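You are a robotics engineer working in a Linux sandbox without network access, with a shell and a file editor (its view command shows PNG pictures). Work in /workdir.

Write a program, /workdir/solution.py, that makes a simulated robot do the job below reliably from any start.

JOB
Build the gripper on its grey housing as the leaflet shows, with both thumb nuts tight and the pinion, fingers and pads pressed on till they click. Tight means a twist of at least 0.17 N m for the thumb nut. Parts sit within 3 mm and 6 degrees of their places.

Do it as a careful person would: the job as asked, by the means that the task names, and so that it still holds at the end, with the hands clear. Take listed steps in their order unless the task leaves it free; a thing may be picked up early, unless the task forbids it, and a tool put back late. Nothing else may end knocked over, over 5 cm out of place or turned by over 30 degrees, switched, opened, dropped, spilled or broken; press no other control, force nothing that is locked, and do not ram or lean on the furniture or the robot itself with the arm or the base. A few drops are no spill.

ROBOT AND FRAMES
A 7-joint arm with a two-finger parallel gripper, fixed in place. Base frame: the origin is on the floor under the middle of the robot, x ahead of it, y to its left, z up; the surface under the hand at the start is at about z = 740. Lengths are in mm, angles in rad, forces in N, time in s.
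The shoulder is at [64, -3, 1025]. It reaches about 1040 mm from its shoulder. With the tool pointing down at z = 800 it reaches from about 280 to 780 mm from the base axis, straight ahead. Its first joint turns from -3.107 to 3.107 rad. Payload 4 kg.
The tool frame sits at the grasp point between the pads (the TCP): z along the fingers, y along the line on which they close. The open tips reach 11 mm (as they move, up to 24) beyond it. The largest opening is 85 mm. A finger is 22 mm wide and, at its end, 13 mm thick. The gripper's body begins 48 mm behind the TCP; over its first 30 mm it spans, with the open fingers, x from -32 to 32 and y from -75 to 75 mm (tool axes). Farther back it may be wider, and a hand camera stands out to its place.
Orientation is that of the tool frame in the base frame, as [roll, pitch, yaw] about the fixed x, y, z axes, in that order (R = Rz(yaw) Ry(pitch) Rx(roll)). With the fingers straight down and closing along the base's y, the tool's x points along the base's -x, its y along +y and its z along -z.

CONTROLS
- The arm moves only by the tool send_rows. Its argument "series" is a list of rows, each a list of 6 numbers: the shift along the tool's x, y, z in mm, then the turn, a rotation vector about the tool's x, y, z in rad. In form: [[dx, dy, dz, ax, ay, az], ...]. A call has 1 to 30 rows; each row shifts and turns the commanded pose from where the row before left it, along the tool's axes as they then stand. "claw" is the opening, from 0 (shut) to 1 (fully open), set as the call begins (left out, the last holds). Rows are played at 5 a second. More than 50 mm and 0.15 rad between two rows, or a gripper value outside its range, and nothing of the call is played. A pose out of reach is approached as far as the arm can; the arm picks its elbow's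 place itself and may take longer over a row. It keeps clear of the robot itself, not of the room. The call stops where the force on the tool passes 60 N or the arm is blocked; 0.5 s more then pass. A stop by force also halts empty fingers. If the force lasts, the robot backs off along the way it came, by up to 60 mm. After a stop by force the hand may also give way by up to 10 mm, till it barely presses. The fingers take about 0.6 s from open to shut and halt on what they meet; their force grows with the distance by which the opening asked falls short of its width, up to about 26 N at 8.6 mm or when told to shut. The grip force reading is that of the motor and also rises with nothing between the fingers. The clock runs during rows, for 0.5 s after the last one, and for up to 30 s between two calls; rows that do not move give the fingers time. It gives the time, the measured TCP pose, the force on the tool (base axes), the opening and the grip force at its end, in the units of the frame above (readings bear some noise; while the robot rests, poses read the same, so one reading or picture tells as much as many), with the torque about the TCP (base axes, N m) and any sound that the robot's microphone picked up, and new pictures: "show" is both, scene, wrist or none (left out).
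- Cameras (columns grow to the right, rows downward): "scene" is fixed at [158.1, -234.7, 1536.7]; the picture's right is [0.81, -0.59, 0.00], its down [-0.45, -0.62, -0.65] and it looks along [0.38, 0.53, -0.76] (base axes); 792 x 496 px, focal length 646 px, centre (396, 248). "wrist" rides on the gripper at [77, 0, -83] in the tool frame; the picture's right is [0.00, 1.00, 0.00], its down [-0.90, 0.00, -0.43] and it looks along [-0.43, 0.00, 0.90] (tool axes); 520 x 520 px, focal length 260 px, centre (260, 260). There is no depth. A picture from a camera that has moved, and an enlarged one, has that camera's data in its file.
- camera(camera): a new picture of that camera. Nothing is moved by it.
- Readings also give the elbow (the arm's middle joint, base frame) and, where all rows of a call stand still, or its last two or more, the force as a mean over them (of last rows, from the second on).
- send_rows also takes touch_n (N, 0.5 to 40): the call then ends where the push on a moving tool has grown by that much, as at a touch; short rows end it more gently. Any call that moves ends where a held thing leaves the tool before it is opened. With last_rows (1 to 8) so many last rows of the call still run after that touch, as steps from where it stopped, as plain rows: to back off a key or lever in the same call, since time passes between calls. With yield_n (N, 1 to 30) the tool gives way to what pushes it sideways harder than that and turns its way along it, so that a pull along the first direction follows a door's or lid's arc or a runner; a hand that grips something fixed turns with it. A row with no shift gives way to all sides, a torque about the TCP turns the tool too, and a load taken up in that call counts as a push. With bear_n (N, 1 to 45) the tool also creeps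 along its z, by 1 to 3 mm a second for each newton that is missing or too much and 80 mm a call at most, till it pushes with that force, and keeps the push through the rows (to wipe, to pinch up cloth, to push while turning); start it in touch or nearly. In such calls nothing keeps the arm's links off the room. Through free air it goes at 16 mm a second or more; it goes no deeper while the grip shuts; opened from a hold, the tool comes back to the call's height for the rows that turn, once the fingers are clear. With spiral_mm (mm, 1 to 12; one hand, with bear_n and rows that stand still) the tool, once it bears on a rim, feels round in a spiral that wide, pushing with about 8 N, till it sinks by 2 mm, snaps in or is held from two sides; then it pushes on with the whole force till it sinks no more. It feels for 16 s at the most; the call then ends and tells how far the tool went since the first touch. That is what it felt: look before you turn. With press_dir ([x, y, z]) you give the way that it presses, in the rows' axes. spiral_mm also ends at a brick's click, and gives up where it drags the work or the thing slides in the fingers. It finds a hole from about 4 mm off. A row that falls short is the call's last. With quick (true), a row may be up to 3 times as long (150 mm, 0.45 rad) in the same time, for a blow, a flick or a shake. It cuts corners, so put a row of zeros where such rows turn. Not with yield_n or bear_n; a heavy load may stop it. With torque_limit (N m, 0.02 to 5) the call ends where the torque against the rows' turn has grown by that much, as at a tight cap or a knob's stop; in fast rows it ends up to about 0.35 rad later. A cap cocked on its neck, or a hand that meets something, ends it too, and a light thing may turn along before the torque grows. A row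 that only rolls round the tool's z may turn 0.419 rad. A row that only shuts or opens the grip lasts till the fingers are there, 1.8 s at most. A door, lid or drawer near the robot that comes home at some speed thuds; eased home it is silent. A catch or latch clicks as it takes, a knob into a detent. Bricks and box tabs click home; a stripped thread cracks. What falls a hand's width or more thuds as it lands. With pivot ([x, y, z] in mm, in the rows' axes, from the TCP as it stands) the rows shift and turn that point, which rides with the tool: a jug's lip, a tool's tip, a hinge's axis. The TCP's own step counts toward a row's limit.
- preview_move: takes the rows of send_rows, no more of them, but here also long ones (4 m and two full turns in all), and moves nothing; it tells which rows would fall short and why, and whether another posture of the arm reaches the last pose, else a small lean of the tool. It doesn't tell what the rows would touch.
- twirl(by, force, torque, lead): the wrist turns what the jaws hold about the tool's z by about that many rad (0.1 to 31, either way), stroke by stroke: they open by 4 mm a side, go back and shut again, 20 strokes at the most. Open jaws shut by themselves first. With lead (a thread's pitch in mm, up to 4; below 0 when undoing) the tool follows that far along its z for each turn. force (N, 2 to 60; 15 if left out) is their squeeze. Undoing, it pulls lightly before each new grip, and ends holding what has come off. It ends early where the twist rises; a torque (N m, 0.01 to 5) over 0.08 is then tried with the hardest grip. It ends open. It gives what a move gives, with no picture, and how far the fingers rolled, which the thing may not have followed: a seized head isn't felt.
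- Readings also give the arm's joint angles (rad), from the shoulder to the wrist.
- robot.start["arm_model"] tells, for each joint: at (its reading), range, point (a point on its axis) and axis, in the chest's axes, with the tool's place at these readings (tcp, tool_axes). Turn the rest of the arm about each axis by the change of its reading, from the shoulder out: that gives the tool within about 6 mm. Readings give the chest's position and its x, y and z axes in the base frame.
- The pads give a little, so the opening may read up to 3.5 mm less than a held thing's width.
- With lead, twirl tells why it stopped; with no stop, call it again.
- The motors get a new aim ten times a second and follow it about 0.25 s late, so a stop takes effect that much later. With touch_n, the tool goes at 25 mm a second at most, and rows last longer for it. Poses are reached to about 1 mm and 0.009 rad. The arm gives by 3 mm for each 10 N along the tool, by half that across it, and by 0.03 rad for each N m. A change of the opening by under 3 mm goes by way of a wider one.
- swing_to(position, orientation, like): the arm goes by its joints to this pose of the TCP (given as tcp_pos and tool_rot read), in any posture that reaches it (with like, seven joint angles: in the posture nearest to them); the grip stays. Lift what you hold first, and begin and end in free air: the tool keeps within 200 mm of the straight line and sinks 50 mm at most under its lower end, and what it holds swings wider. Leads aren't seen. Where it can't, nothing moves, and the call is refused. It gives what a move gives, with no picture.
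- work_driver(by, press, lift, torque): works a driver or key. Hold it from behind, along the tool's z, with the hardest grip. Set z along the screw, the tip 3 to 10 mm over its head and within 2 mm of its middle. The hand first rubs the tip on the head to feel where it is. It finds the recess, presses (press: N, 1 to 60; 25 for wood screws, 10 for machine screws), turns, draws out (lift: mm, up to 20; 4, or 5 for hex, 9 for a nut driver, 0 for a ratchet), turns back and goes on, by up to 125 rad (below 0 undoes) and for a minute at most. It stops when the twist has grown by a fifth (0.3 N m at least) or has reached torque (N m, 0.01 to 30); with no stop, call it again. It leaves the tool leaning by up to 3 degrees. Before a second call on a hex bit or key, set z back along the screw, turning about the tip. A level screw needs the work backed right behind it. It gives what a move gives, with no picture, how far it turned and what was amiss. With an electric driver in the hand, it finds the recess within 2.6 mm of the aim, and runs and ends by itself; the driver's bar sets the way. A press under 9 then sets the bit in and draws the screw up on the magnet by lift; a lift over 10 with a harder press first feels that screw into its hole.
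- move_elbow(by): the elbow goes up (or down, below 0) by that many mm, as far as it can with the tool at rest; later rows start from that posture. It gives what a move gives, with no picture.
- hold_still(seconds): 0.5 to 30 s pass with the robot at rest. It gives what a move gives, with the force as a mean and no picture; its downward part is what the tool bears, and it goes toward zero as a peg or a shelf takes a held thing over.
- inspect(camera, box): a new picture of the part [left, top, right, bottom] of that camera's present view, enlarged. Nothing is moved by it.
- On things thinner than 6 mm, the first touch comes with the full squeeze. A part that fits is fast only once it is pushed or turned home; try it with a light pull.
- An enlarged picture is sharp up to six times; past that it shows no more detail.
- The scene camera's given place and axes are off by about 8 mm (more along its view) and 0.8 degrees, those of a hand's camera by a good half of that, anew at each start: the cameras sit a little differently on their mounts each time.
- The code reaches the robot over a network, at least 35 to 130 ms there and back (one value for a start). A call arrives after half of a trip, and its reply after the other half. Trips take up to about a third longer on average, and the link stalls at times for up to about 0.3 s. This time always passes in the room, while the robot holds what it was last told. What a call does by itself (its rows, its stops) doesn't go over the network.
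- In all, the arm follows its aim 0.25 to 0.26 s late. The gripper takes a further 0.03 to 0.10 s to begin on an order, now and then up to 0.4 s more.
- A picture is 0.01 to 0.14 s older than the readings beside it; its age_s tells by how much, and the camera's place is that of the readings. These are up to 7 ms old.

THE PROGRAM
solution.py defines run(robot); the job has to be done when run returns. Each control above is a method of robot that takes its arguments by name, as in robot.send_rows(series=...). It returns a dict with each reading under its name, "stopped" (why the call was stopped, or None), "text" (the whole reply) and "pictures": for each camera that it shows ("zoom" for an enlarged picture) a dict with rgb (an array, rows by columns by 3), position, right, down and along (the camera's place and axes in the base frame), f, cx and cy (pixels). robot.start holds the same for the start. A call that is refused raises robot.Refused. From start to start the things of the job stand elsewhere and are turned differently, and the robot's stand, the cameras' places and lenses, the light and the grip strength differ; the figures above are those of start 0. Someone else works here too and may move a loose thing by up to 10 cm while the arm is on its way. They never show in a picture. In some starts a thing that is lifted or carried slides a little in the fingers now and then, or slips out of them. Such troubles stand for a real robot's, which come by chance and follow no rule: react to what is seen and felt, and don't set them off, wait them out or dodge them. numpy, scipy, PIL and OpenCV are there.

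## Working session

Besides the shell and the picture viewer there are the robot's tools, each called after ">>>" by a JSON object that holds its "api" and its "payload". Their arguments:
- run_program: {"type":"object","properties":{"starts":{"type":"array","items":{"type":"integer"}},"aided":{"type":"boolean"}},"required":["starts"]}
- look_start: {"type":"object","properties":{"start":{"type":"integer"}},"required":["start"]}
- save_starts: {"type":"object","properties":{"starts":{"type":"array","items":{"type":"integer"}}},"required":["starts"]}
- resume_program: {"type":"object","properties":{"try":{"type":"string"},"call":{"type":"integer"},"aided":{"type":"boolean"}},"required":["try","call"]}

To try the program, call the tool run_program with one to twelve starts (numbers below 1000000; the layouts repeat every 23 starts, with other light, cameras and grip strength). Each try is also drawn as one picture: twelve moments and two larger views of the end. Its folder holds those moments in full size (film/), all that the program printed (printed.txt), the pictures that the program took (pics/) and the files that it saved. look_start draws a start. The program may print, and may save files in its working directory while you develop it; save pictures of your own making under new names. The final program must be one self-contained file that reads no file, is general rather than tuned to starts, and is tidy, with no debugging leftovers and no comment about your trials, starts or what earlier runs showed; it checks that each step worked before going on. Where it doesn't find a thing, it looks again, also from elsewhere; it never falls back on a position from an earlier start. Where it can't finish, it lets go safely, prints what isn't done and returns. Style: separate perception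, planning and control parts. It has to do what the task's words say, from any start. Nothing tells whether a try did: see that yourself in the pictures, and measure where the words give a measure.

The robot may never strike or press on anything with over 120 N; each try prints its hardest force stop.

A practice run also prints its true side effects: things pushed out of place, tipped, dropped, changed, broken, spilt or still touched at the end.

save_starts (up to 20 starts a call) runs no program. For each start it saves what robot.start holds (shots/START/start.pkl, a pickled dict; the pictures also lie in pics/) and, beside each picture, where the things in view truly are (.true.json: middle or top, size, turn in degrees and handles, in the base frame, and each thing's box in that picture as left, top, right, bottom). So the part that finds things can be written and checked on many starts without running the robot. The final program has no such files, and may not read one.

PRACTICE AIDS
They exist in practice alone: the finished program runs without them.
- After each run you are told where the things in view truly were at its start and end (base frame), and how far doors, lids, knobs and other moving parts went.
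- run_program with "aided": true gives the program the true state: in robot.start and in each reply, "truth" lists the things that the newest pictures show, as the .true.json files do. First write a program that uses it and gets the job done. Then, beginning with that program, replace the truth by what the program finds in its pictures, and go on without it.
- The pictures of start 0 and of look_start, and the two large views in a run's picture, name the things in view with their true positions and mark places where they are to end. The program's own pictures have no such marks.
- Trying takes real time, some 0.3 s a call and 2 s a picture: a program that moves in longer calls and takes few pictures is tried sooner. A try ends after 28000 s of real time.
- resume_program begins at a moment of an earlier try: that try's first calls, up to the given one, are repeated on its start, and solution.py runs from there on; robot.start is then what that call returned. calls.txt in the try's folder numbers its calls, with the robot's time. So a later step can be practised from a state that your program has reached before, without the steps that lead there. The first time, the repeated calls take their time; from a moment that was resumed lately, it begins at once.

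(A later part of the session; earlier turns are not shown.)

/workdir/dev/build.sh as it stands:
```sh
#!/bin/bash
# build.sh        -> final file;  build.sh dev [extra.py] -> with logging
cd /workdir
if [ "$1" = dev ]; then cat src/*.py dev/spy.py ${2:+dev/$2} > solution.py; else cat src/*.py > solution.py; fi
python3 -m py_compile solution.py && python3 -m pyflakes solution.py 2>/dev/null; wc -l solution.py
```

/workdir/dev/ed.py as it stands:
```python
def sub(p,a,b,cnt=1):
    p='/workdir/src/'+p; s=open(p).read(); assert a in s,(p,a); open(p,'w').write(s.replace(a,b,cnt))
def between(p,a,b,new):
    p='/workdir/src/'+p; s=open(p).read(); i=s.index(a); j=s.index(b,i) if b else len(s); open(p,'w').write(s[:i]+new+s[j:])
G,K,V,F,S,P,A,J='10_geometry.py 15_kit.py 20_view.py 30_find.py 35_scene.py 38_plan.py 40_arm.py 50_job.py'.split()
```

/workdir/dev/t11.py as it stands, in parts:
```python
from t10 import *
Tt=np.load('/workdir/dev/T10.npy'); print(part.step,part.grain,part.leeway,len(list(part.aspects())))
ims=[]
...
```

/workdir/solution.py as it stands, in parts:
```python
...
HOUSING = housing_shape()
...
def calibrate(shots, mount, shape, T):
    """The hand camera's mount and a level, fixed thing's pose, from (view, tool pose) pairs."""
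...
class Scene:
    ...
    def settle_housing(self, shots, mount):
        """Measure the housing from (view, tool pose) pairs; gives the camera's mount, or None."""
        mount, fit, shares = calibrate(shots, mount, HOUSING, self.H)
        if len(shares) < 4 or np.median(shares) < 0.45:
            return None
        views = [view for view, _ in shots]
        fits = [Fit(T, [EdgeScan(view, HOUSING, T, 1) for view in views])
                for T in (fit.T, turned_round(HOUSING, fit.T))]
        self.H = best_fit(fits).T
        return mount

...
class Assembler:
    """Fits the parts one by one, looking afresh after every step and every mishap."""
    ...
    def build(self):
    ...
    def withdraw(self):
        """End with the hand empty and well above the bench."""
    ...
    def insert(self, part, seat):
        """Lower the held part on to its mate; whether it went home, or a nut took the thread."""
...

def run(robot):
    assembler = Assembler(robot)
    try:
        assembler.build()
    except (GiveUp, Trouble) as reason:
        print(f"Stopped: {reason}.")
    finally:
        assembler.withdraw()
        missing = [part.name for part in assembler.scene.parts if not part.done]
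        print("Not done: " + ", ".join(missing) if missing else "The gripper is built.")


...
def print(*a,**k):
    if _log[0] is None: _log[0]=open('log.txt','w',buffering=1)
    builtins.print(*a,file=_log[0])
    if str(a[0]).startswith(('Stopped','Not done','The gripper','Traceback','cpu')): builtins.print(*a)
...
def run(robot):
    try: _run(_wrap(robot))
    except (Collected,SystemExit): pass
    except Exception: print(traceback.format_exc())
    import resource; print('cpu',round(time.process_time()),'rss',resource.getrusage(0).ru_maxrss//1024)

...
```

```bash
cd /workdir; cat > /tmp/e5.py <<'EOF'
import sys; sys.path.insert(0,'/workdir/dev')
from ed import *
sub(S,'''        mount, fit, shares = calibrate(shots, mount, HOUSING, self.H)
        if len(shares) < 4 or np.median(shares) < 0.45:
            return None
''','''        if len(shots) < 4:
            return None
        mount, fit, shares = calibrate(shots, mount, HOUSING, self.H)
        if np.median(shares) < 0.45:
            return None
''')
between(J,'def run(robot):',None,'''def run(robot):
    """Build the gripper. Whatever stops the job, end with the hand clear and say what is left."""
    assembler = Assembler(robot)
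    try:
        assembler.build()
    except Exception as reason:
        print(f"Stopped: {reason}.")
    assembler.withdraw()
    missing = [part.name for part in assembler.scene.parts if not part.done]
    print("Not done: " + ", ".join(missing) if missing else "The gripper is built.")
''')
EOF
python3 /tmp/e5.py; dev/build.sh; awk 'length>100{print FILENAME":"FNR": "length}' solution.py; grep -n -i -E "trial|debug|start [0-9]|layout|truth|open\(|pickle|TODO" solution.py; grep -n "print(" solution.py; grep -n "#" solution.py | grep -v -- "-----" | cut -c1-130
```

```text
2415 solution.py
2057:                print(f"Trouble: {trouble}.")
2412:        print(f"Stopped: {reason}.")
2415:    print("Not done: " + ", ".join(missing) if missing else "The gripper is built.")
21:# Geometry: poses are 4x4 matrices, lengths in mm, angles in rad
291:# The kit. The housing's frame lies on the bench under the servo's shaft, with x towards the
292:# blue mark and both marks on the -y face. Each part's frame lies in its underside.
370:# Where jaws can hold a part: the point between them, the line on which they close, the width
371:# there, how far the fingertips go beyond the point, and a cost that ranks the grips.
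494:# The hand, in the tool frame
531:# Perception: pictures, and the fit of a model's edges to them
833:# Perception: finding things in wide pictures by their colour and silhouette
978:# Perception: what is where
987:# A line of sight, and a guess at the place on it of what was seen.
1106:    # Parts that stand upright on the bench
1187:    # Parts that have fallen, and may lie anyhow on anything
1284:    # Parts in the hand and on the assembly
1341:# Planning
1348:# A part and its pose in the tool frame.
1350:# A way to hold a part: the tool's pose, and the part's once the fingers have closed on it. In a
1351:# rough hold the part may turn to any narrower width.
1353:# How to take a part: its pose in the tool frame before and after the fingers close, its width
1354:# there, the opening to come with, how far the hand starts back from it, and the level shift that
1355:# frees the part before it is lifted.
1357:# A grasp, and the pose to which it brings the part.
1359:# A view to wish for: the hand's yaw and its lean (about the outward and the sideways axis), both
1360:# as seen from the base, and the distance and direction (tool axes) from the camera to the thing.
1368:# By how much a part may lean as it is let go.
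1371:# How the closing fingers may slide (mm) or turn (rad) a part that can't be held where it lies.
1453:    # Clearance
1495:    # Routes and views
1559:    # Grasps
1733:    # Moving a part to where, and turning it to how, it can be taken
1866:# Control: the arm
1994:# Control: the job
2107:    # Moving about
2159:    # Looking
2261:    # Taking and putting down
2315:    # Fitting
```

>>> {"api": "run_program", "payload": {"starts": [110,111,112,113,114,119]}}

```text
start 110: the program ran to its end; ended at 1322 s after 493 calls; force stops 0; side effects: none; picture: runs/040_start110/film.png
truly, at the start (base frame, mm): servo middle [776.0, 188.0, 764.0], turned 75.0 degrees; slotted cover middle [467.0, -5.0, 744.0], turned 72.0 degrees; toothed rack middle [648.0, 348.0, 757.0], turned 170.0 degrees; toothed rack middle [672.0, 154.0, 757.0], turned 62.0 degrees; pinion middle [578.0, 273.0, 749.0], turned 107.0 degrees; gripper finger middle [511.0, 212.0, 783.0], turned -135.0 degrees; rubber pad middle [696.0, 273.0, 752.0], turned -156.0 degrees; thumb nut middle [538.0, -182.0, 747.0], turned 79.0 degrees; gripper finger middle [656.0, -179.0, 783.0], turned -12.0 degrees; sensor pad middle [670.0, 11.0, 752.0], turned -121.0 degrees; thumb nut middle [629.0, -54.0, 747.0], turned -164.0 degrees
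truly, at the end (base frame, mm): slotted cover middle [572.0, 19.0, 819.0], turned 90.0 degrees; toothed rack middle [562.0, 20.0, 821.0], turned -90.0 degrees; toothed rack middle [583.0, 20.0, 821.0], turned 90.0 degrees; pinion middle [572.0, 20.0, 816.0], turned 89.0 degrees; gripper finger middle [572.0, 58.0, 867.0], turned -90.0 degrees; rubber pad middle [572.0, 58.0, 904.0], turned -90.0 degrees; thumb nut middle [572.0, -60.0, 830.0], turned 146.0 degrees; gripper finger middle [572.0, -18.0, 867.0], turned 90.0 degrees; sensor pad middle [572.0, -18.0, 904.0], turned -90.0 degrees; thumb nut middle [572.0, 100.0, 830.0], turned -23.0 degrees; leaflet middle [918.0, 125.0, 873.0], turned -89.0 degrees
Trouble: the thumb nut at the red end is not where it was seen.
Trouble: the part slipped out of the fingers.
The gripper is built.

start 111: the program ran to its end; ended at 1251 s after 511 calls; force stops 0; side effects: none; picture: runs/040_start111/film.png
truly, at the start (base frame, mm): servo middle [557.0, 271.0, 764.0], turned -74.0 degrees; slotted cover middle [527.0, 492.0, 744.0], turned 167.0 degrees; toothed rack middle [251.0, 721.0, 757.0], turned 12.0 degrees; toothed rack middle [404.0, 316.0, 757.0], turned -53.0 degrees; pinion middle [431.0, 603.0, 749.0], turned 144.0 degrees; gripper finger middle [438.0, 684.0, 783.0], turned 26.0 degrees; rubber pad middle [460.0, 340.0, 752.0], turned 68.0 degrees; thumb nut middle [567.0, 172.0, 747.0], turned -99.0 degrees; gripper finger middle [683.0, 296.0, 783.0], turned 38.0 degrees; sensor pad middle [355.0, 245.0, 752.0], turned 91.0 degrees; thumb nut middle [318.0, 437.0, 747.0], turned -37.0 degrees
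truly, at the end (base frame, mm): slotted cover middle [460.0, 419.0, 819.0], turned -45.0 degrees; toothed rack middle [454.0, 411.0, 821.0], turned -45.0 degrees; toothed rack middle [469.0, 426.0, 821.0], turned 135.0 degrees; pinion middle [462.0, 419.0, 816.0], turned 135.0 degrees; gripper finger middle [435.0, 445.0, 867.0], turned -45.0 degrees; rubber pad middle [435.0, 445.0, 904.0], turned 135.0 degrees; thumb nut middle [518.0, 362.0, 830.0], turned -37.0 degrees; gripper finger middle [489.0, 391.0, 867.0], turned 135.0 degrees; sensor pad middle [489.0, 391.0, 904.0], turned 135.0 degrees; thumb nut middle [404.0, 475.0, 830.0], turned 13.0 degrees; leaflet middle [660.0, 678.0, 873.0], turned -51.0 degrees
The gripper is built.

start 112: the program ran to its end; ended at 1298 s after 517 calls; force stops 0; side effects: none; picture: runs/040_start112/film.png
truly, at the start (base frame, mm): servo middle [828.0, 31.0, 764.0], turned 97.0 degrees; slotted cover middle [719.0, 165.0, 744.0], turned 65.0 degrees; toothed rack middle [770.0, 420.0, 757.0], turned 110.0 degrees; toothed rack middle [490.0, -148.0, 757.0], turned -67.0 degrees; pinion middle [495.0, 219.0, 749.0], turned -118.0 degrees; gripper finger middle [423.0, 228.0, 783.0], turned 171.0 degrees; rubber pad middle [642.0, 341.0, 752.0], turned -124.0 degrees; thumb nut middle [529.0, -29.0, 747.0], turned 133.0 degrees; gripper finger middle [741.0, -109.0, 783.0], turned 134.0 degrees; sensor pad middle [563.0, 92.0, 752.0], turned 93.0 degrees; thumb nut middle [697.0, -48.0, 747.0], turned -72.0 degrees
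truly, at the end (base frame, mm): servo middle [622.0, 180.0, 790.0], turned -90.0 degrees; slotted cover middle [622.0, 171.0, 819.0], turned 90.0 degrees; toothed rack middle [612.0, 170.0, 821.0], turned -90.0 degrees; pinion middle [622.0, 170.0, 816.0], turned -116.0 degrees; gripper finger middle [622.0, 208.0, 867.0], turned 90.0 degrees; rubber pad middle [622.0, 208.0, 904.0], turned -90.0 degrees; thumb nut middle [622.0, 250.0, 830.0], turned -145.0 degrees; gripper finger middle [622.0, 133.0, 867.0], turned 90.0 degrees; sensor pad middle [622.0, 133.0, 904.0], turned 90.0 degrees; thumb nut middle [622.0, 90.0, 830.0], turned -10.0 degrees; leaflet middle [962.0, 178.0, 873.0], turned -91.0 degrees
Trouble: the thumb nut at the red end is not where it was seen.
Trouble: the fingers met something on the way to the sensor pad.
The gripper is built.

start 113: the program ran to its end; ended at 1399 s after 533 calls; force stops 0; side effects: none; picture: runs/040_start113/film.png
truly, at the start (base frame, mm): servo middle [305.0, 355.0, 764.0], turned -33.0 degrees; slotted cover middle [579.0, 438.0, 744.0], turned 123.0 degrees; toothed rack middle [239.0, 559.0, 757.0], turned 111.0 degrees; toothed rack middle [482.0, 241.0, 757.0], turned -120.0 degrees; pinion middle [248.0, 688.0, 749.0], turned -85.0 degrees; gripper finger middle [390.0, 372.0, 783.0], turned -96.0 degrees; rubber pad middle [357.0, 589.0, 752.0], turned -83.0 degrees; thumb nut middle [340.0, 432.0, 747.0], turned -5.0 degrees; gripper finger middle [757.0, 290.0, 783.0], turned -2.0 degrees; sensor pad middle [681.0, 311.0, 752.0], turned -155.0 degrees; thumb nut middle [398.0, 251.0, 747.0], turned -119.0 degrees
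truly, at the end (base frame, mm): servo middle [454.0, 426.0, 790.0], turned -45.0 degrees; slotted cover middle [461.0, 417.0, 819.0], turned 135.0 degrees; toothed rack middle [453.0, 412.0, 821.0], turned -45.0 degrees; toothed rack middle [468.0, 427.0, 821.0], turned 135.0 degrees; pinion middle [461.0, 419.0, 816.0], turned -122.0 degrees; gripper finger middle [434.0, 446.0, 867.0], turned 135.0 degrees; rubber pad middle [434.0, 446.0, 904.0], turned -45.0 degrees; thumb nut middle [518.0, 362.0, 830.0], turned 86.0 degrees; gripper finger middle [487.0, 392.0, 867.0], turned -45.0 degrees; sensor pad middle [487.0, 392.0, 904.0], turned 134.0 degrees; thumb nut middle [405.0, 475.0, 830.0], turned -60.0 degrees; leaflet middle [651.0, 647.0, 873.0], turned -44.0 degrees
Trouble: the part slipped out of the fingers.
Trouble: the rubber pad is not where it was seen.
The gripper is built.

start 114: the program ran to its end; ended at 1404 s after 516 calls; force stops 0; side effects: none; picture: runs/040_start114/film.png
truly, at the start (base frame, mm): servo middle [466.0, 66.0, 764.0], turned -50.0 degrees; slotted cover middle [765.0, -463.0, 744.0], turned 90.0 degrees; toothed rack middle [701.0, 112.0, 757.0], turned 14.0 degrees; toothed rack middle [512.0, -559.0, 757.0], turned -4.0 degrees; pinion middle [711.0, 11.0, 749.0], turned -49.0 degrees; gripper finger middle [708.0, -330.0, 783.0], turned 17.0 degrees; rubber pad middle [644.0, -79.0, 752.0], turned -45.0 degrees; thumb nut middle [426.0, -439.0, 747.0], turned -34.0 degrees; gripper finger middle [473.0, -260.0, 783.0], turned -82.0 degrees; sensor pad middle [773.0, -136.0, 752.0], turned -141.0 degrees; thumb nut middle [581.0, -497.0, 747.0], turned 5.0 degrees
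truly, at the end (base frame, mm): servo middle [622.0, -220.0, 790.0], turned -90.0 degrees; slotted cover middle [621.0, -230.0, 819.0], turned -90.0 degrees; toothed rack middle [611.0, -230.0, 821.0], turned -90.0 degrees; toothed rack middle [633.0, -231.0, 821.0], turned 90.0 degrees; pinion middle [622.0, -230.0, 816.0], turned -91.0 degrees; gripper finger middle [622.0, -192.0, 867.0], turned 90.0 degrees; rubber pad middle [622.0, -192.0, 904.0], turned -90.0 degrees; thumb nut middle [622.0, -150.0, 830.0], turned 59.0 degrees; gripper finger middle [622.0, -269.0, 867.0], turned -90.0 degrees; sensor pad middle [622.0, -269.0, 904.0], turned -90.0 degrees; thumb nut middle [622.0, -310.0, 830.0], turned 72.0 degrees; leaflet middle [952.0, -255.0, 873.0], turned -91.0 degrees
Trouble: the pinion is not where it was seen.
The gripper is built.

start 119: the program ran to its end; ended at 1219 s after 463 calls; force stops 0; side effects: none; picture: runs/040_start119/film.png
truly, at the start (base frame, mm): servo middle [640.0, 454.0, 764.0], turned 146.0 degrees; slotted cover middle [646.0, 253.0, 744.0], turned 104.0 degrees; toothed rack middle [476.0, 179.0, 757.0], turned -30.0 degrees; toothed rack middle [695.0, -214.0, 757.0], turned -53.0 degrees; pinion middle [498.0, 330.0, 749.0], turned 2.0 degrees; gripper finger middle [456.0, 276.0, 783.0], turned 28.0 degrees; rubber pad middle [758.0, 209.0, 752.0], turned 179.0 degrees; thumb nut middle [402.0, 74.0, 747.0], turned 111.0 degrees; gripper finger middle [724.0, -4.0, 783.0], turned 166.0 degrees; sensor pad middle [456.0, -3.0, 752.0], turned 13.0 degrees; thumb nut middle [554.0, -48.0, 747.0], turned 166.0 degrees
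truly, at the end (base frame, mm): slotted cover middle [573.0, 121.0, 819.0], turned 90.0 degrees; toothed rack middle [561.0, 120.0, 821.0], turned -90.0 degrees; toothed rack middle [583.0, 120.0, 821.0], turned 90.0 degrees; pinion middle [572.0, 120.0, 816.0], turned -12.0 degrees; gripper finger middle [572.0, 158.0, 867.0], turned -90.0 degrees; rubber pad middle [572.0, 158.0, 904.0], turned -90.0 degrees; thumb nut middle [572.0, 200.0, 830.0], turned 163.0 degrees; gripper finger middle [572.0, 82.0, 867.0], turned 90.0 degrees; sensor pad middle [572.0, 82.0, 904.0], turned 90.0 degrees; thumb nut middle [572.0, 40.0, 830.0], turned -165.0 degrees; leaflet middle [890.0, 206.0, 873.0], turned -88.0 degrees
The gripper is built.
```

```bash
cd /workdir; ls; wc -l solution.py; md5sum solution.py; ls -d */ | head -50; free -m
```

```text
__pycache__
dev
pics
runs
shots
solution.py
src
start0
2415 solution.py
a025e82b1d377958d41050931694d5f3  solution.py
__pycache__/
dev/
pics/
runs/
shots/
src/
start0/
               total        used        free      shared  buff/cache   available
Mem:            3987         386        3557          13         294        3600
Swap:              0           0           0
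```

>>> {"api": "run_program", "payload": {"starts": [115,117,120,121,124,128]}}

```text
start 115: the program ran to its end; ended at 1259 s after 466 calls; force stops 0; side effects: none; picture: runs/041_start115/film.png
truly, at the start (base frame, mm): servo middle [670.0, 104.0, 764.0], turned 35.0 degrees; slotted cover middle [407.0, 291.0, 744.0], turned -11.0 degrees; toothed rack middle [542.0, 411.0, 757.0], turned 92.0 degrees; toothed rack middle [443.0, 130.0, 757.0], turned -150.0 degrees; pinion middle [655.0, 439.0, 749.0], turned 7.0 degrees; gripper finger middle [417.0, 553.0, 783.0], turned -137.0 degrees; rubber pad middle [479.0, 476.0, 752.0], turned -86.0 degrees; thumb nut middle [655.0, -7.0, 747.0], turned -10.0 degrees; gripper finger middle [518.0, 35.0, 783.0], turned 54.0 degrees; sensor pad middle [575.0, -100.0, 752.0], turned 160.0 degrees; thumb nut middle [610.0, 94.0, 747.0], turned 4.0 degrees
truly, at the end (base frame, mm): servo middle [572.0, 230.0, 790.0], turned -89.0 degrees; slotted cover middle [572.0, 220.0, 819.0], turned -90.0 degrees; toothed rack middle [562.0, 219.0, 821.0], turned -90.0 degrees; toothed rack middle [583.0, 220.0, 821.0], turned 90.0 degrees; pinion middle [572.0, 220.0, 816.0], turned -12.0 degrees; gripper finger middle [572.0, 257.0, 867.0], turned 90.0 degrees; rubber pad middle [572.0, 257.0, 904.0], turned -90.0 degrees; thumb nut middle [572.0, 140.0, 830.0], turned 60.0 degrees; gripper finger middle [572.0, 182.0, 867.0], turned 90.0 degrees; sensor pad middle [572.0, 182.0, 904.0], turned 90.0 degrees; thumb nut middle [572.0, 300.0, 830.0], turned 154.0 degrees; leaflet middle [875.0, 290.0, 873.0], turned -88.0 degrees
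Trouble: the cover is not where it was seen.
The gripper is built.

start 117: the program ran to its end; ended at 1261 s after 435 calls; force stops 0; side effects: none; picture: runs/041_start117/film.png
truly, at the start (base frame, mm): servo middle [571.0, 263.0, 764.0], turned 10.0 degrees; slotted cover middle [665.0, 106.0, 744.0], turned 119.0 degrees; toothed rack middle [427.0, 193.0, 757.0], turned -79.0 degrees; toothed rack middle [608.0, -74.0, 757.0], turned 126.0 degrees; pinion middle [630.0, 320.0, 749.0], turned 64.0 degrees; gripper finger middle [350.0, 170.0, 783.0], turned 3.0 degrees; rubber pad middle [472.0, 463.0, 752.0], turned 132.0 degrees; thumb nut middle [491.0, -139.0, 747.0], turned 71.0 degrees; gripper finger middle [320.0, 90.0, 783.0], turned 69.0 degrees; sensor pad middle [390.0, -8.0, 752.0], turned -8.0 degrees; thumb nut middle [720.0, -31.0, 747.0], turned -77.0 degrees
truly, at the end (base frame, mm): slotted cover middle [523.0, 121.0, 819.0], turned -90.0 degrees; toothed rack middle [511.0, 119.0, 821.0], turned -90.0 degrees; toothed rack middle [533.0, 119.0, 821.0], turned 90.0 degrees; pinion middle [522.0, 120.0, 816.0], turned 39.0 degrees; gripper finger middle [522.0, 157.0, 867.0], turned -90.0 degrees; rubber pad middle [522.0, 157.0, 904.0], turned 90.0 degrees; thumb nut middle [522.0, 200.0, 830.0], turned 156.0 degrees; gripper finger middle [522.0, 81.0, 867.0], turned 90.0 degrees; sensor pad middle [522.0, 81.0, 904.0], turned -90.0 degrees; thumb nut middle [522.0, 40.0, 830.0], turned 111.0 degrees; leaflet middle [862.0, 91.0, 873.0], turned -92.0 degrees
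The gripper is built.

start 120: the program ran to its end; ended at 1463 s after 522 calls; force stops 0; side effects: none; picture: runs/041_start120/film.png
truly, at the start (base frame, mm): servo middle [419.0, 275.0, 764.0], turned -173.0 degrees; slotted cover middle [645.0, 319.0, 744.0], turned -84.0 degrees; toothed rack middle [435.0, 476.0, 757.0], turned 176.0 degrees; toothed rack middle [557.0, -176.0, 757.0], turned 155.0 degrees; pinion middle [639.0, 517.0, 749.0], turned -73.0 degrees; gripper finger middle [357.0, 161.0, 783.0], turned 42.0 degrees; rubber pad middle [485.0, 385.0, 752.0], turned 142.0 degrees; thumb nut middle [562.0, 16.0, 747.0], turned -18.0 degrees; gripper finger middle [474.0, -49.0, 783.0], turned 42.0 degrees; sensor pad middle [620.0, -96.0, 752.0], turned 138.0 degrees; thumb nut middle [668.0, 1.0, 747.0], turned -67.0 degrees
truly, at the end (base frame, mm): servo middle [522.0, 230.0, 790.0], turned -91.0 degrees; slotted cover middle [521.0, 221.0, 819.0], turned -90.0 degrees; toothed rack middle [511.0, 221.0, 821.0], turned -90.0 degrees; toothed rack middle [532.0, 220.0, 821.0], turned 90.0 degrees; pinion middle [522.0, 220.0, 816.0], turned -65.0 degrees; gripper finger middle [522.0, 259.0, 867.0], turned 90.0 degrees; rubber pad middle [522.0, 259.0, 904.0], turned 90.0 degrees; thumb nut middle [522.0, 140.0, 830.0], turned 33.0 degrees; gripper finger middle [522.0, 182.0, 867.0], turned 90.0 degrees; sensor pad middle [522.0, 182.0, 904.0], turned 90.0 degrees; thumb nut middle [522.0, 300.0, 830.0], turned 10.0 degrees; leaflet middle [846.0, 192.0, 873.0], turned -88.0 degrees
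Trouble: the part slipped out of the fingers.
The gripper is built.

start 121: the program ran to its end; ended at 1416 s after 532 calls; force stops 0; side effects: none; picture: runs/041_start121/film.png
truly, at the start (base frame, mm): servo middle [586.0, -168.0, 764.0], turned 44.0 degrees; slotted cover middle [623.0, -441.0, 744.0], turned 45.0 degrees; toothed rack middle [466.0, -148.0, 757.0], turned 178.0 degrees; toothed rack middle [625.0, -326.0, 757.0], turned 24.0 degrees; pinion middle [886.0, -163.0, 749.0], turned 113.0 degrees; gripper finger middle [686.0, -220.0, 783.0], turned -42.0 degrees; rubber pad middle [536.0, -193.0, 752.0], turned -43.0 degrees; thumb nut middle [426.0, -387.0, 747.0], turned -111.0 degrees; gripper finger middle [411.0, -517.0, 783.0], turned -133.0 degrees; sensor pad middle [352.0, -274.0, 752.0], turned 102.0 degrees; thumb nut middle [483.0, -580.0, 747.0], turned -111.0 degrees
truly, at the end (base frame, mm): slotted cover middle [525.0, -283.0, 819.0], turned 45.0 degrees; toothed rack middle [518.0, -276.0, 821.0], turned -135.0 degrees; toothed rack middle [532.0, -292.0, 821.0], turned 45.0 degrees; pinion middle [525.0, -284.0, 816.0], turned 96.0 degrees; gripper finger middle [552.0, -257.0, 867.0], turned -135.0 degrees; rubber pad middle [552.0, -257.0, 904.0], turned -135.0 degrees; thumb nut middle [581.0, -227.0, 830.0], turned 28.0 degrees; gripper finger middle [498.0, -311.0, 867.0], turned -135.0 degrees; sensor pad middle [498.0, -311.0, 904.0], turned 45.0 degrees; thumb nut middle [468.0, -341.0, 830.0], turned -37.0 degrees; leaflet middle [726.0, -554.0, 873.0], turned -137.0 degrees
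The gripper is built.

start 124: the program ran to its end; ended at 1406 s after 500 calls; force stops 0; side effects: none; picture: runs/041_start124/film.png
truly, at the start (base frame, mm): servo middle [481.0, 469.0, 764.0], turned -101.0 degrees; slotted cover middle [768.0, 317.0, 744.0], turned 99.0 degrees; toothed rack middle [581.0, 525.0, 757.0], turned 55.0 degrees; toothed rack middle [461.0, -60.0, 757.0], turned -105.0 degrees; pinion middle [681.0, 212.0, 749.0], turned -47.0 degrees; gripper finger middle [500.0, 211.0, 783.0], turned -35.0 degrees; rubber pad middle [522.0, 326.0, 752.0], turned -172.0 degrees; thumb nut middle [654.0, -155.0, 747.0], turned -32.0 degrees; gripper finger middle [671.0, 368.0, 783.0], turned 33.0 degrees; sensor pad middle [536.0, -65.0, 752.0], turned 117.0 degrees; thumb nut middle [544.0, 159.0, 747.0], turned 115.0 degrees
truly, at the end (base frame, mm): slotted cover middle [622.0, 171.0, 819.0], turned 90.0 degrees; toothed rack middle [611.0, 169.0, 821.0], turned -90.0 degrees; toothed rack middle [632.0, 169.0, 821.0], turned 90.0 degrees; pinion middle [622.0, 169.0, 816.0], turned -39.0 degrees; gripper finger middle [622.0, 207.0, 867.0], turned -90.0 degrees; rubber pad middle [622.0, 207.0, 904.0], turned 90.0 degrees; thumb nut middle [622.0, 90.0, 830.0], turned 40.0 degrees; gripper finger middle [622.0, 131.0, 867.0], turned -90.0 degrees; sensor pad middle [622.0, 131.0, 904.0], turned 90.0 degrees; thumb nut middle [622.0, 250.0, 830.0], turned -175.0 degrees; leaflet middle [960.0, 191.0, 873.0], turned -94.0 degrees
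Trouble: the part slipped out of the fingers.
The gripper is built.

start 128: the program ran to its end; ended at 1275 s after 483 calls; force stops 0; side effects: none; picture: runs/041_start128/film.png
truly, at the start (base frame, mm): servo middle [451.0, -6.0, 764.0], turned -117.0 degrees; slotted cover middle [641.0, 237.0, 744.0], turned 135.0 degrees; toothed rack middle [387.0, 190.0, 757.0], turned 72.0 degrees; toothed rack middle [467.0, -132.0, 757.0], turned -29.0 degrees; pinion middle [415.0, 504.0, 749.0], turned 139.0 degrees; gripper finger middle [641.0, 552.0, 783.0], turned 16.0 degrees; rubber pad middle [382.0, 324.0, 752.0], turned 155.0 degrees; thumb nut middle [306.0, 32.0, 747.0], turned 90.0 degrees; gripper finger middle [534.0, 389.0, 783.0], turned 26.0 degrees; sensor pad middle [428.0, 99.0, 752.0], turned -46.0 degrees; thumb nut middle [573.0, -140.0, 747.0], turned 67.0 degrees
truly, at the end (base frame, mm): servo middle [522.0, 230.0, 790.0], turned -90.0 degrees; slotted cover middle [522.0, 221.0, 819.0], turned -90.0 degrees; toothed rack middle [512.0, 220.0, 821.0], turned -90.0 degrees; toothed rack middle [533.0, 219.0, 821.0], turned 90.0 degrees; pinion middle [522.0, 220.0, 816.0], turned 115.0 degrees; gripper finger middle [522.0, 258.0, 867.0], turned -90.0 degrees; rubber pad middle [522.0, 258.0, 904.0], turned 91.0 degrees; thumb nut middle [522.0, 300.0, 830.0], turned 160.0 degrees; gripper finger middle [522.0, 181.0, 867.0], turned -90.0 degrees; sensor pad middle [522.0, 181.0, 904.0], turned -90.0 degrees; thumb nut middle [522.0, 140.0, 830.0], turned 146.0 degrees; leaflet middle [871.0, 237.0, 873.0], turned -90.0 degrees
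Trouble: the blue rack is not where it was seen.
The gripper is built.
```

View /workdir/runs/041_start120/film.png

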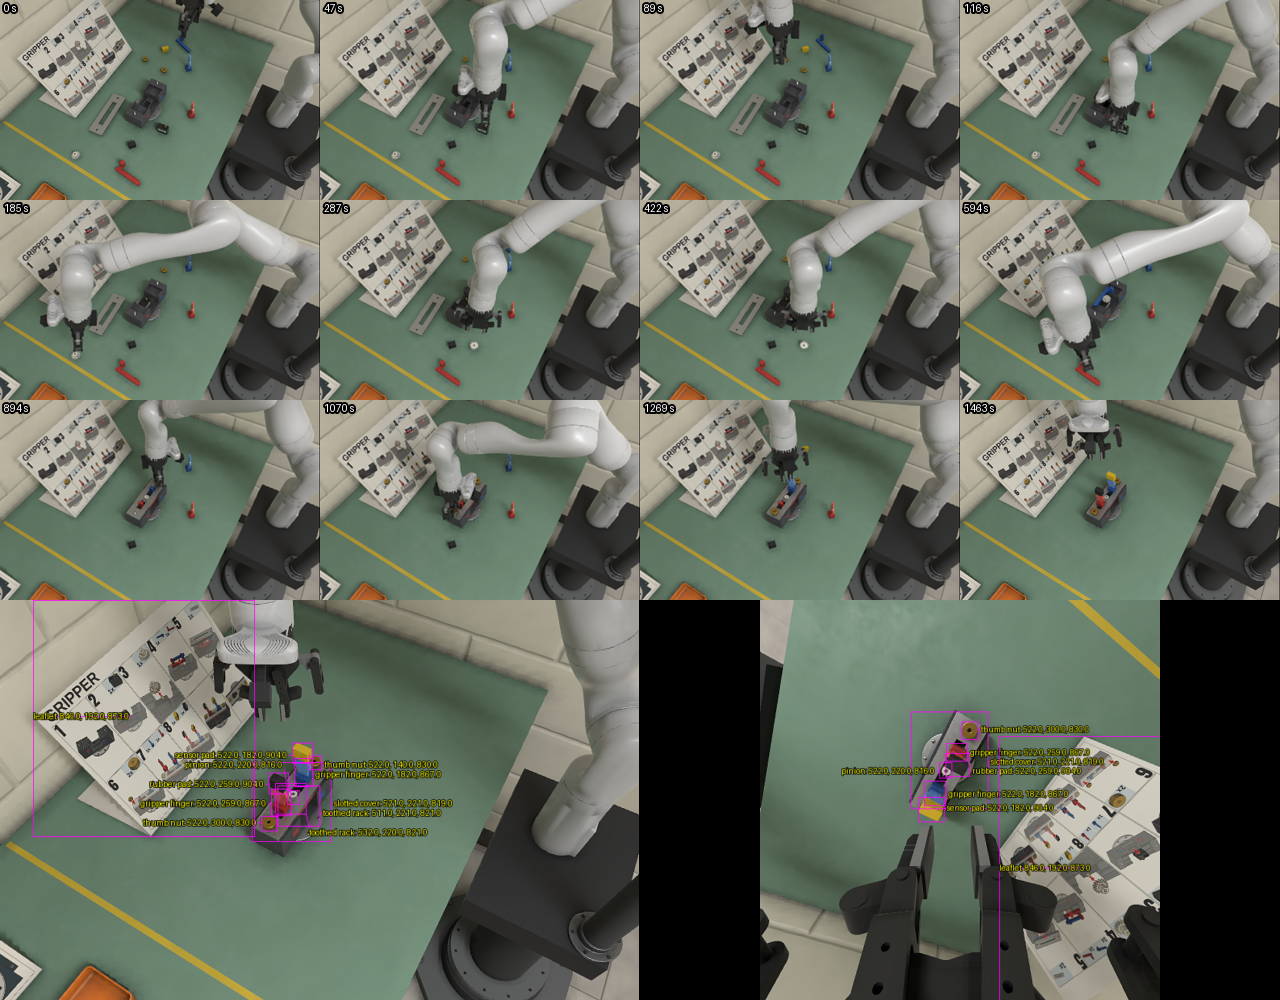

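```bash
cd /workdir/runs/041_start120; ls; cat printed.txt; awk 'NR>=45 && NR<=200' calls.txt | cut -c1-200
```

```text
calls.txt
film
film.png
pics
printed.txt
solution.py
Trouble: the part slipped out of the fingers.
The gripper is built.
45 103.4 s hold_still
46 103.5 s camera
47 104.3 s inspect
48 108.2 s swing_to
49 109.3 s hold_still
50 109.4 s camera
51 109.7 s inspect
52 111.2 s send_rows
53 113.5 s swing_to
54 116.0 s send_rows
55 117.2 s hold_still
56 117.3 s inspect
57 118.4 s swing_to
58 120.8 s send_rows
59 121.8 s send_rows
60 122.8 s send_rows
61 128.2 s send_rows
62 130.1 s swing_to
63 132.3 s send_rows
64 132.4 s inspect
65 133.8 s swing_to
66 135.3 s send_rows
67 136.5 s send_rows
68 147.1 s send_rows
69 148.1 s send_rows
70 149.1 s send_rows
71 150.1 s send_rows
72 151.2 s send_rows
73 153.3 s swing_to
74 154.4 s hold_still
75 154.5 s inspect
76 164.5 s swing_to
77 165.6 s hold_still
78 165.7 s inspect
79 171.7 s swing_to
80 172.8 s hold_still
81 172.9 s camera
82 173.3 s inspect
83 184.8 s send_rows
84 186.4 s swing_to
85 190.4 s send_rows
86 191.4 s hold_still
87 191.5 s inspect
88 192.8 s swing_to
89 194.6 s send_rows
90 195.6 s send_rows
91 196.6 s send_rows
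92 202.0 s send_rows
93 203.3 s send_rows
94 206.3 s swing_to
95 207.4 s hold_still
96 207.5 s camera
97 213.2 s swing_to
98 214.3 s hold_still
99 214.4 s camera
100 224.3 s swing_to
101 225.4 s hold_still
102 225.5 s camera
103 231.1 s swing_to
104 232.2 s hold_still
105 232.3 s inspect
106 233.6 s swing_to
107 234.7 s hold_still
108 234.8 s inspect
109 241.2 s swing_to
110 242.3 s hold_still
111 242.4 s inspect
112 254.2 s swing_to
113 255.3 s hold_still
114 255.4 s inspect
115 286.6 s send_rows
116 293.0 s send_rows
117 295.0 s swing_to
118 299.0 s send_rows
119 300.1 s hold_still
120 300.2 s inspect
121 301.3 s swing_to
122 303.3 s send_rows
123 304.8 s send_rows
124 305.8 s send_rows
125 312.9 s send_rows
126 314.7 s send_rows
127 317.5 s swing_to
128 318.6 s send_rows
129 318.7 s inspect
130 325.0 s send_rows
131 326.1 s send_rows
132 327.1 s send_rows
133 334.1 s send_rows
134 334.9 s send_rows
135 337.8 s swing_to
136 338.9 s hold_still
137 339.0 s camera
138 339.4 s inspect
139 341.3 s swing_to
140 342.4 s hold_still
141 342.6 s camera
142 348.2 s swing_to
143 349.3 s hold_still
144 349.4 s camera
145 359.4 s swing_to
146 360.5 s hold_still
147 360.6 s camera
148 366.2 s swing_to
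149 367.4 s hold_still
150 367.4 s inspect
151 368.9 s swing_to
152 370.0 s hold_still
153 370.1 s inspect
154 376.6 s swing_to
155 377.7 s hold_still
156 377.8 s inspect
157 389.7 s swing_to
158 390.8 s hold_still
159 390.9 s inspect
160 421.9 s send_rows
161 425.3 s send_rows
162 426.9 s swing_to
163 430.6 s send_rows
164 431.7 s hold_still
165 431.9 s inspect
166 433.0 s swing_to
167 435.6 s send_rows
168 436.6 s send_rows
169 437.6 s send_rows
170 442.9 s send_rows
171 445.2 s swing_to
172 446.4 s send_rows
173 446.4 s inspect
174 452.6 s send_rows
175 453.6 s send_rows
176 454.6 s send_rows
177 461.6 s send_rows
178 464.5 s swing_to
179 465.6 s hold_still
180 465.7 s camera
181 466.1 s inspect
182 467.4 s inspect
183 474.7 s send_rows
184 475.8 s swing_to
185 479.4 s send_rows
186 480.6 s hold_still
187 480.6 s inspect
188 481.7 s swing_to
189 483.5 s send_rows
190 484.5 s send_rows
191 485.5 s send_rows
192 489.3 s send_rows
193 490.4 s swing_to
194 491.6 s send_rows
195 491.8 s inspect
196 493.5 s swing_to
197 495.4 s send_rows
198 496.4 s send_rows
199 497.5 s send_rows
200 502.8 s swing_to
```

>>> {"api": "run_program", "payload": {"starts": [116,118,122,123,125,126]}}

```text
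start 116: the program ran to its end; ended at 1328 s after 511 calls; force stops 0; side effects: none; picture: runs/042_start116/film.png
truly, at the start (base frame, mm): servo middle [449.0, 433.0, 764.0], turned 36.0 degrees; slotted cover middle [580.0, 420.0, 744.0], turned -45.0 degrees; toothed rack middle [336.0, 344.0, 757.0], turned -172.0 degrees; toothed rack middle [662.0, 160.0, 757.0], turned -12.0 degrees; pinion middle [561.0, 239.0, 749.0], turned 39.0 degrees; gripper finger middle [379.0, 518.0, 783.0], turned -48.0 degrees; rubber pad middle [503.0, 521.0, 752.0], turned 58.0 degrees; thumb nut middle [487.0, 140.0, 747.0], turned -179.0 degrees; gripper finger middle [613.0, 490.0, 783.0], turned 42.0 degrees; sensor pad middle [710.0, 397.0, 752.0], turned -132.0 degrees; thumb nut middle [580.0, 59.0, 747.0], turned -176.0 degrees; cracked gear middle [150.0, 673.0, 750.0], turned -25.0 degrees
truly, at the end (base frame, mm): servo middle [525.0, 355.0, 790.0], turned -45.0 degrees; slotted cover middle [532.0, 348.0, 819.0], turned -45.0 degrees; toothed rack middle [525.0, 340.0, 821.0], turned -45.0 degrees; toothed rack middle [540.0, 355.0, 821.0], turned 135.0 degrees; pinion middle [532.0, 348.0, 816.0], turned -173.0 degrees; gripper finger middle [506.0, 374.0, 867.0], turned -45.0 degrees; rubber pad middle [506.0, 374.0, 904.0], turned 135.0 degrees; thumb nut middle [588.0, 291.0, 830.0], turned -113.0 degrees; gripper finger middle [559.0, 321.0, 867.0], turned 135.0 degrees; sensor pad middle [559.0, 321.0, 904.0], turned -45.0 degrees; thumb nut middle [475.0, 404.0, 830.0], turned -87.0 degrees; leaflet middle [801.0, 571.0, 873.0], turned -44.0 degrees
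The gripper is built.

start 118: the program ran to its end; ended at 1212 s after 436 calls; force stops 0; side effects: none; picture: runs/042_start118/film.png
truly, at the start (base frame, mm): servo middle [423.0, 500.0, 764.0], turned 45.0 degrees; slotted cover middle [632.0, 248.0, 744.0], turned -92.0 degrees; toothed rack middle [661.0, 417.0, 757.0], turned 26.0 degrees; toothed rack middle [459.0, 99.0, 757.0], turned -44.0 degrees; pinion middle [527.0, 494.0, 749.0], turned 90.0 degrees; gripper finger middle [589.0, 590.0, 783.0], turned 88.0 degrees; rubber pad middle [700.0, 212.0, 752.0], turned 3.0 degrees; thumb nut middle [641.0, 100.0, 747.0], turned -14.0 degrees; gripper finger middle [513.0, 414.0, 783.0], turned 109.0 degrees; sensor pad middle [545.0, 124.0, 752.0], turned 159.0 degrees; thumb nut middle [392.0, 244.0, 747.0], turned 14.0 degrees
truly, at the end (base frame, mm): servo middle [522.0, 280.0, 790.0], turned -90.0 degrees; slotted cover middle [522.0, 270.0, 819.0], turned -90.0 degrees; toothed rack middle [512.0, 269.0, 821.0], turned -90.0 degrees; toothed rack middle [532.0, 269.0, 821.0], turned 90.0 degrees; pinion middle [522.0, 270.0, 816.0], turned 64.0 degrees; gripper finger middle [522.0, 307.0, 867.0], turned 90.0 degrees; rubber pad middle [522.0, 307.0, 904.0], turned -90.0 degrees; thumb nut middle [522.0, 190.0, 830.0], turned 44.0 degrees; gripper finger middle [522.0, 231.0, 867.0], turned 90.0 degrees; sensor pad middle [522.0, 231.0, 904.0], turned 90.0 degrees; thumb nut middle [522.0, 350.0, 830.0], turned 63.0 degrees; leaflet middle [862.0, 301.0, 873.0], turned -89.0 degrees
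The gripper is built.

start 122: the program ran to its end; ended at 1340 s after 510 calls; force stops 0; side effects: none; picture: runs/042_start122/film.png
truly, at the start (base frame, mm): servo middle [546.0, -46.0, 764.0], turned 17.0 degrees; slotted cover middle [734.0, -267.0, 744.0], turned 29.0 degrees; toothed rack middle [487.0, -161.0, 757.0], turned 146.0 degrees; toothed rack middle [385.0, -206.0, 757.0], turned 145.0 degrees; pinion middle [730.0, -82.0, 749.0], turned -139.0 degrees; gripper finger middle [900.0, -142.0, 783.0], turned 78.0 degrees; rubber pad middle [618.0, -103.0, 752.0], turned 171.0 degrees; thumb nut middle [434.0, -326.0, 747.0], turned 83.0 degrees; gripper finger middle [320.0, -285.0, 783.0], turned -176.0 degrees; sensor pad middle [580.0, -446.0, 752.0], turned -72.0 degrees; thumb nut middle [498.0, -476.0, 747.0], turned 179.0 degrees
truly, at the end (base frame, mm): servo middle [603.0, -206.0, 790.0], turned -134.0 degrees; slotted cover middle [596.0, -213.0, 819.0], turned 45.0 degrees; toothed rack middle [588.0, -205.0, 821.0], turned -135.0 degrees; toothed rack middle [604.0, -220.0, 821.0], turned 45.0 degrees; pinion middle [596.0, -213.0, 816.0], turned -160.0 degrees; gripper finger middle [622.0, -186.0, 867.0], turned 45.0 degrees; rubber pad middle [622.0, -186.0, 904.0], turned 45.0 degrees; thumb nut middle [652.0, -157.0, 830.0], turned 131.0 degrees; gripper finger middle [569.0, -239.0, 867.0], turned -135.0 degrees; sensor pad middle [569.0, -239.0, 904.0], turned -135.0 degrees; thumb nut middle [539.0, -270.0, 830.0], turned -114.0 degrees; leaflet middle [799.0, -469.0, 873.0], turned -136.0 degrees
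Trouble: the thumb nut at the red end is not where it was seen.
Trouble: the part slipped out of the fingers.
The gripper is built.

start 123: the program ran to its end; ended at 1244 s after 459 calls; force stops 0; side effects: none; picture: runs/042_start123/film.png
truly, at the start (base frame, mm): servo middle [467.0, 304.0, 764.0], turned 132.0 degrees; slotted cover middle [608.0, 183.0, 744.0], turned 91.0 degrees; toothed rack middle [414.0, 427.0, 757.0], turned -106.0 degrees; toothed rack middle [651.0, -137.0, 757.0], turned -97.0 degrees; pinion middle [551.0, 333.0, 749.0], turned 124.0 degrees; gripper finger middle [667.0, 344.0, 783.0], turned 78.0 degrees; rubber pad middle [490.0, 353.0, 752.0], turned -85.0 degrees; thumb nut middle [501.0, -179.0, 747.0], turned 101.0 degrees; gripper finger middle [447.0, 209.0, 783.0], turned -134.0 degrees; sensor pad middle [419.0, 31.0, 752.0], turned 103.0 degrees; thumb nut middle [585.0, -9.0, 747.0], turned -87.0 degrees
truly, at the end (base frame, mm): slotted cover middle [523.0, 170.0, 819.0], turned 90.0 degrees; toothed rack middle [512.0, 169.0, 821.0], turned -90.0 degrees; toothed rack middle [532.0, 169.0, 821.0], turned 90.0 degrees; pinion middle [522.0, 170.0, 816.0], turned 116.0 degrees; gripper finger middle [522.0, 207.0, 867.0], turned 90.0 degrees; rubber pad middle [522.0, 207.0, 904.0], turned -90.0 degrees; thumb nut middle [522.0, 250.0, 830.0], turned -160.0 degrees; gripper finger middle [522.0, 131.0, 867.0], turned -90.0 degrees; sensor pad middle [522.0, 131.0, 904.0], turned 90.0 degrees; thumb nut middle [522.0, 90.0, 830.0], turned -31.0 degrees; leaflet middle [863.0, 158.0, 873.0], turned -91.0 degrees
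Trouble: the part slipped out of the fingers.
The gripper is built.

start 125: the program ran to its end; ended at 1202 s after 448 calls; force stops 0; side effects: none; picture: runs/042_start125/film.png
truly, at the start (base frame, mm): servo middle [518.0, 65.0, 764.0], turned 68.0 degrees; slotted cover middle [628.0, 217.0, 744.0], turned -89.0 degrees; toothed rack middle [473.0, 388.0, 757.0], turned 105.0 degrees; toothed rack middle [417.0, 239.0, 757.0], turned 130.0 degrees; pinion middle [522.0, 486.0, 749.0], turned 21.0 degrees; gripper finger middle [592.0, 412.0, 783.0], turned 65.0 degrees; rubber pad middle [654.0, 370.0, 752.0], turned -174.0 degrees; thumb nut middle [383.0, 107.0, 747.0], turned 156.0 degrees; gripper finger middle [322.0, 70.0, 783.0], turned -38.0 degrees; sensor pad middle [700.0, 240.0, 752.0], turned -14.0 degrees; thumb nut middle [470.0, -34.0, 747.0], turned -138.0 degrees
truly, at the end (base frame, mm): servo middle [522.0, 230.0, 790.0], turned -90.0 degrees; slotted cover middle [522.0, 221.0, 819.0], turned -90.0 degrees; toothed rack middle [511.0, 220.0, 821.0], turned -90.0 degrees; toothed rack middle [532.0, 220.0, 821.0], turned 90.0 degrees; pinion middle [522.0, 220.0, 816.0], turned 12.0 degrees; gripper finger middle [522.0, 258.0, 867.0], turned 90.0 degrees; rubber pad middle [522.0, 258.0, 904.0], turned 90.0 degrees; thumb nut middle [522.0, 300.0, 830.0], turned -144.0 degrees; gripper finger middle [522.0, 182.0, 867.0], turned -90.0 degrees; sensor pad middle [522.0, 182.0, 904.0], turned -90.0 degrees; thumb nut middle [522.0, 140.0, 830.0], turned -65.0 degrees; leaflet middle [858.0, 213.0, 873.0], turned -89.0 degrees
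The gripper is built.

start 126: the program ran to its end; ended at 1309 s after 518 calls; force stops 0; side effects: none; picture: runs/042_start126/film.png
truly, at the start (base frame, mm): servo middle [251.0, 568.0, 764.0], turned -125.0 degrees; slotted cover middle [498.0, 549.0, 744.0], turned -169.0 degrees; toothed rack middle [299.0, 416.0, 757.0], turned -35.0 degrees; toothed rack middle [681.0, 442.0, 757.0], turned 134.0 degrees; pinion middle [334.0, 503.0, 749.0], turned 5.0 degrees; gripper finger middle [328.0, 299.0, 783.0], turned 80.0 degrees; rubber pad middle [342.0, 702.0, 752.0], turned 150.0 degrees; thumb nut middle [614.0, 434.0, 747.0], turned -73.0 degrees; gripper finger middle [659.0, 344.0, 783.0], turned -48.0 degrees; sensor pad middle [567.0, 284.0, 752.0], turned 0.0 degrees; thumb nut middle [506.0, 314.0, 747.0], turned -167.0 degrees
truly, at the end (base frame, mm): servo middle [454.0, 425.0, 790.0], turned -45.0 degrees; slotted cover middle [461.0, 419.0, 819.0], turned -45.0 degrees; toothed rack middle [454.0, 411.0, 821.0], turned -45.0 degrees; toothed rack middle [469.0, 425.0, 821.0], turned 135.0 degrees; pinion middle [461.0, 418.0, 816.0], turned 32.0 degrees; gripper finger middle [435.0, 445.0, 867.0], turned 135.0 degrees; rubber pad middle [435.0, 445.0, 904.0], turned 135.0 degrees; thumb nut middle [518.0, 362.0, 830.0], turned -20.0 degrees; gripper finger middle [488.0, 391.0, 867.0], turned -45.0 degrees; sensor pad middle [488.0, 391.0, 904.0], turned -45.0 degrees; thumb nut middle [405.0, 475.0, 830.0], turned -17.0 degrees; leaflet middle [695.0, 669.0, 873.0], turned -46.0 degrees
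Trouble: the thumb nut at the blue end is not where it was seen.
The gripper is built.
```

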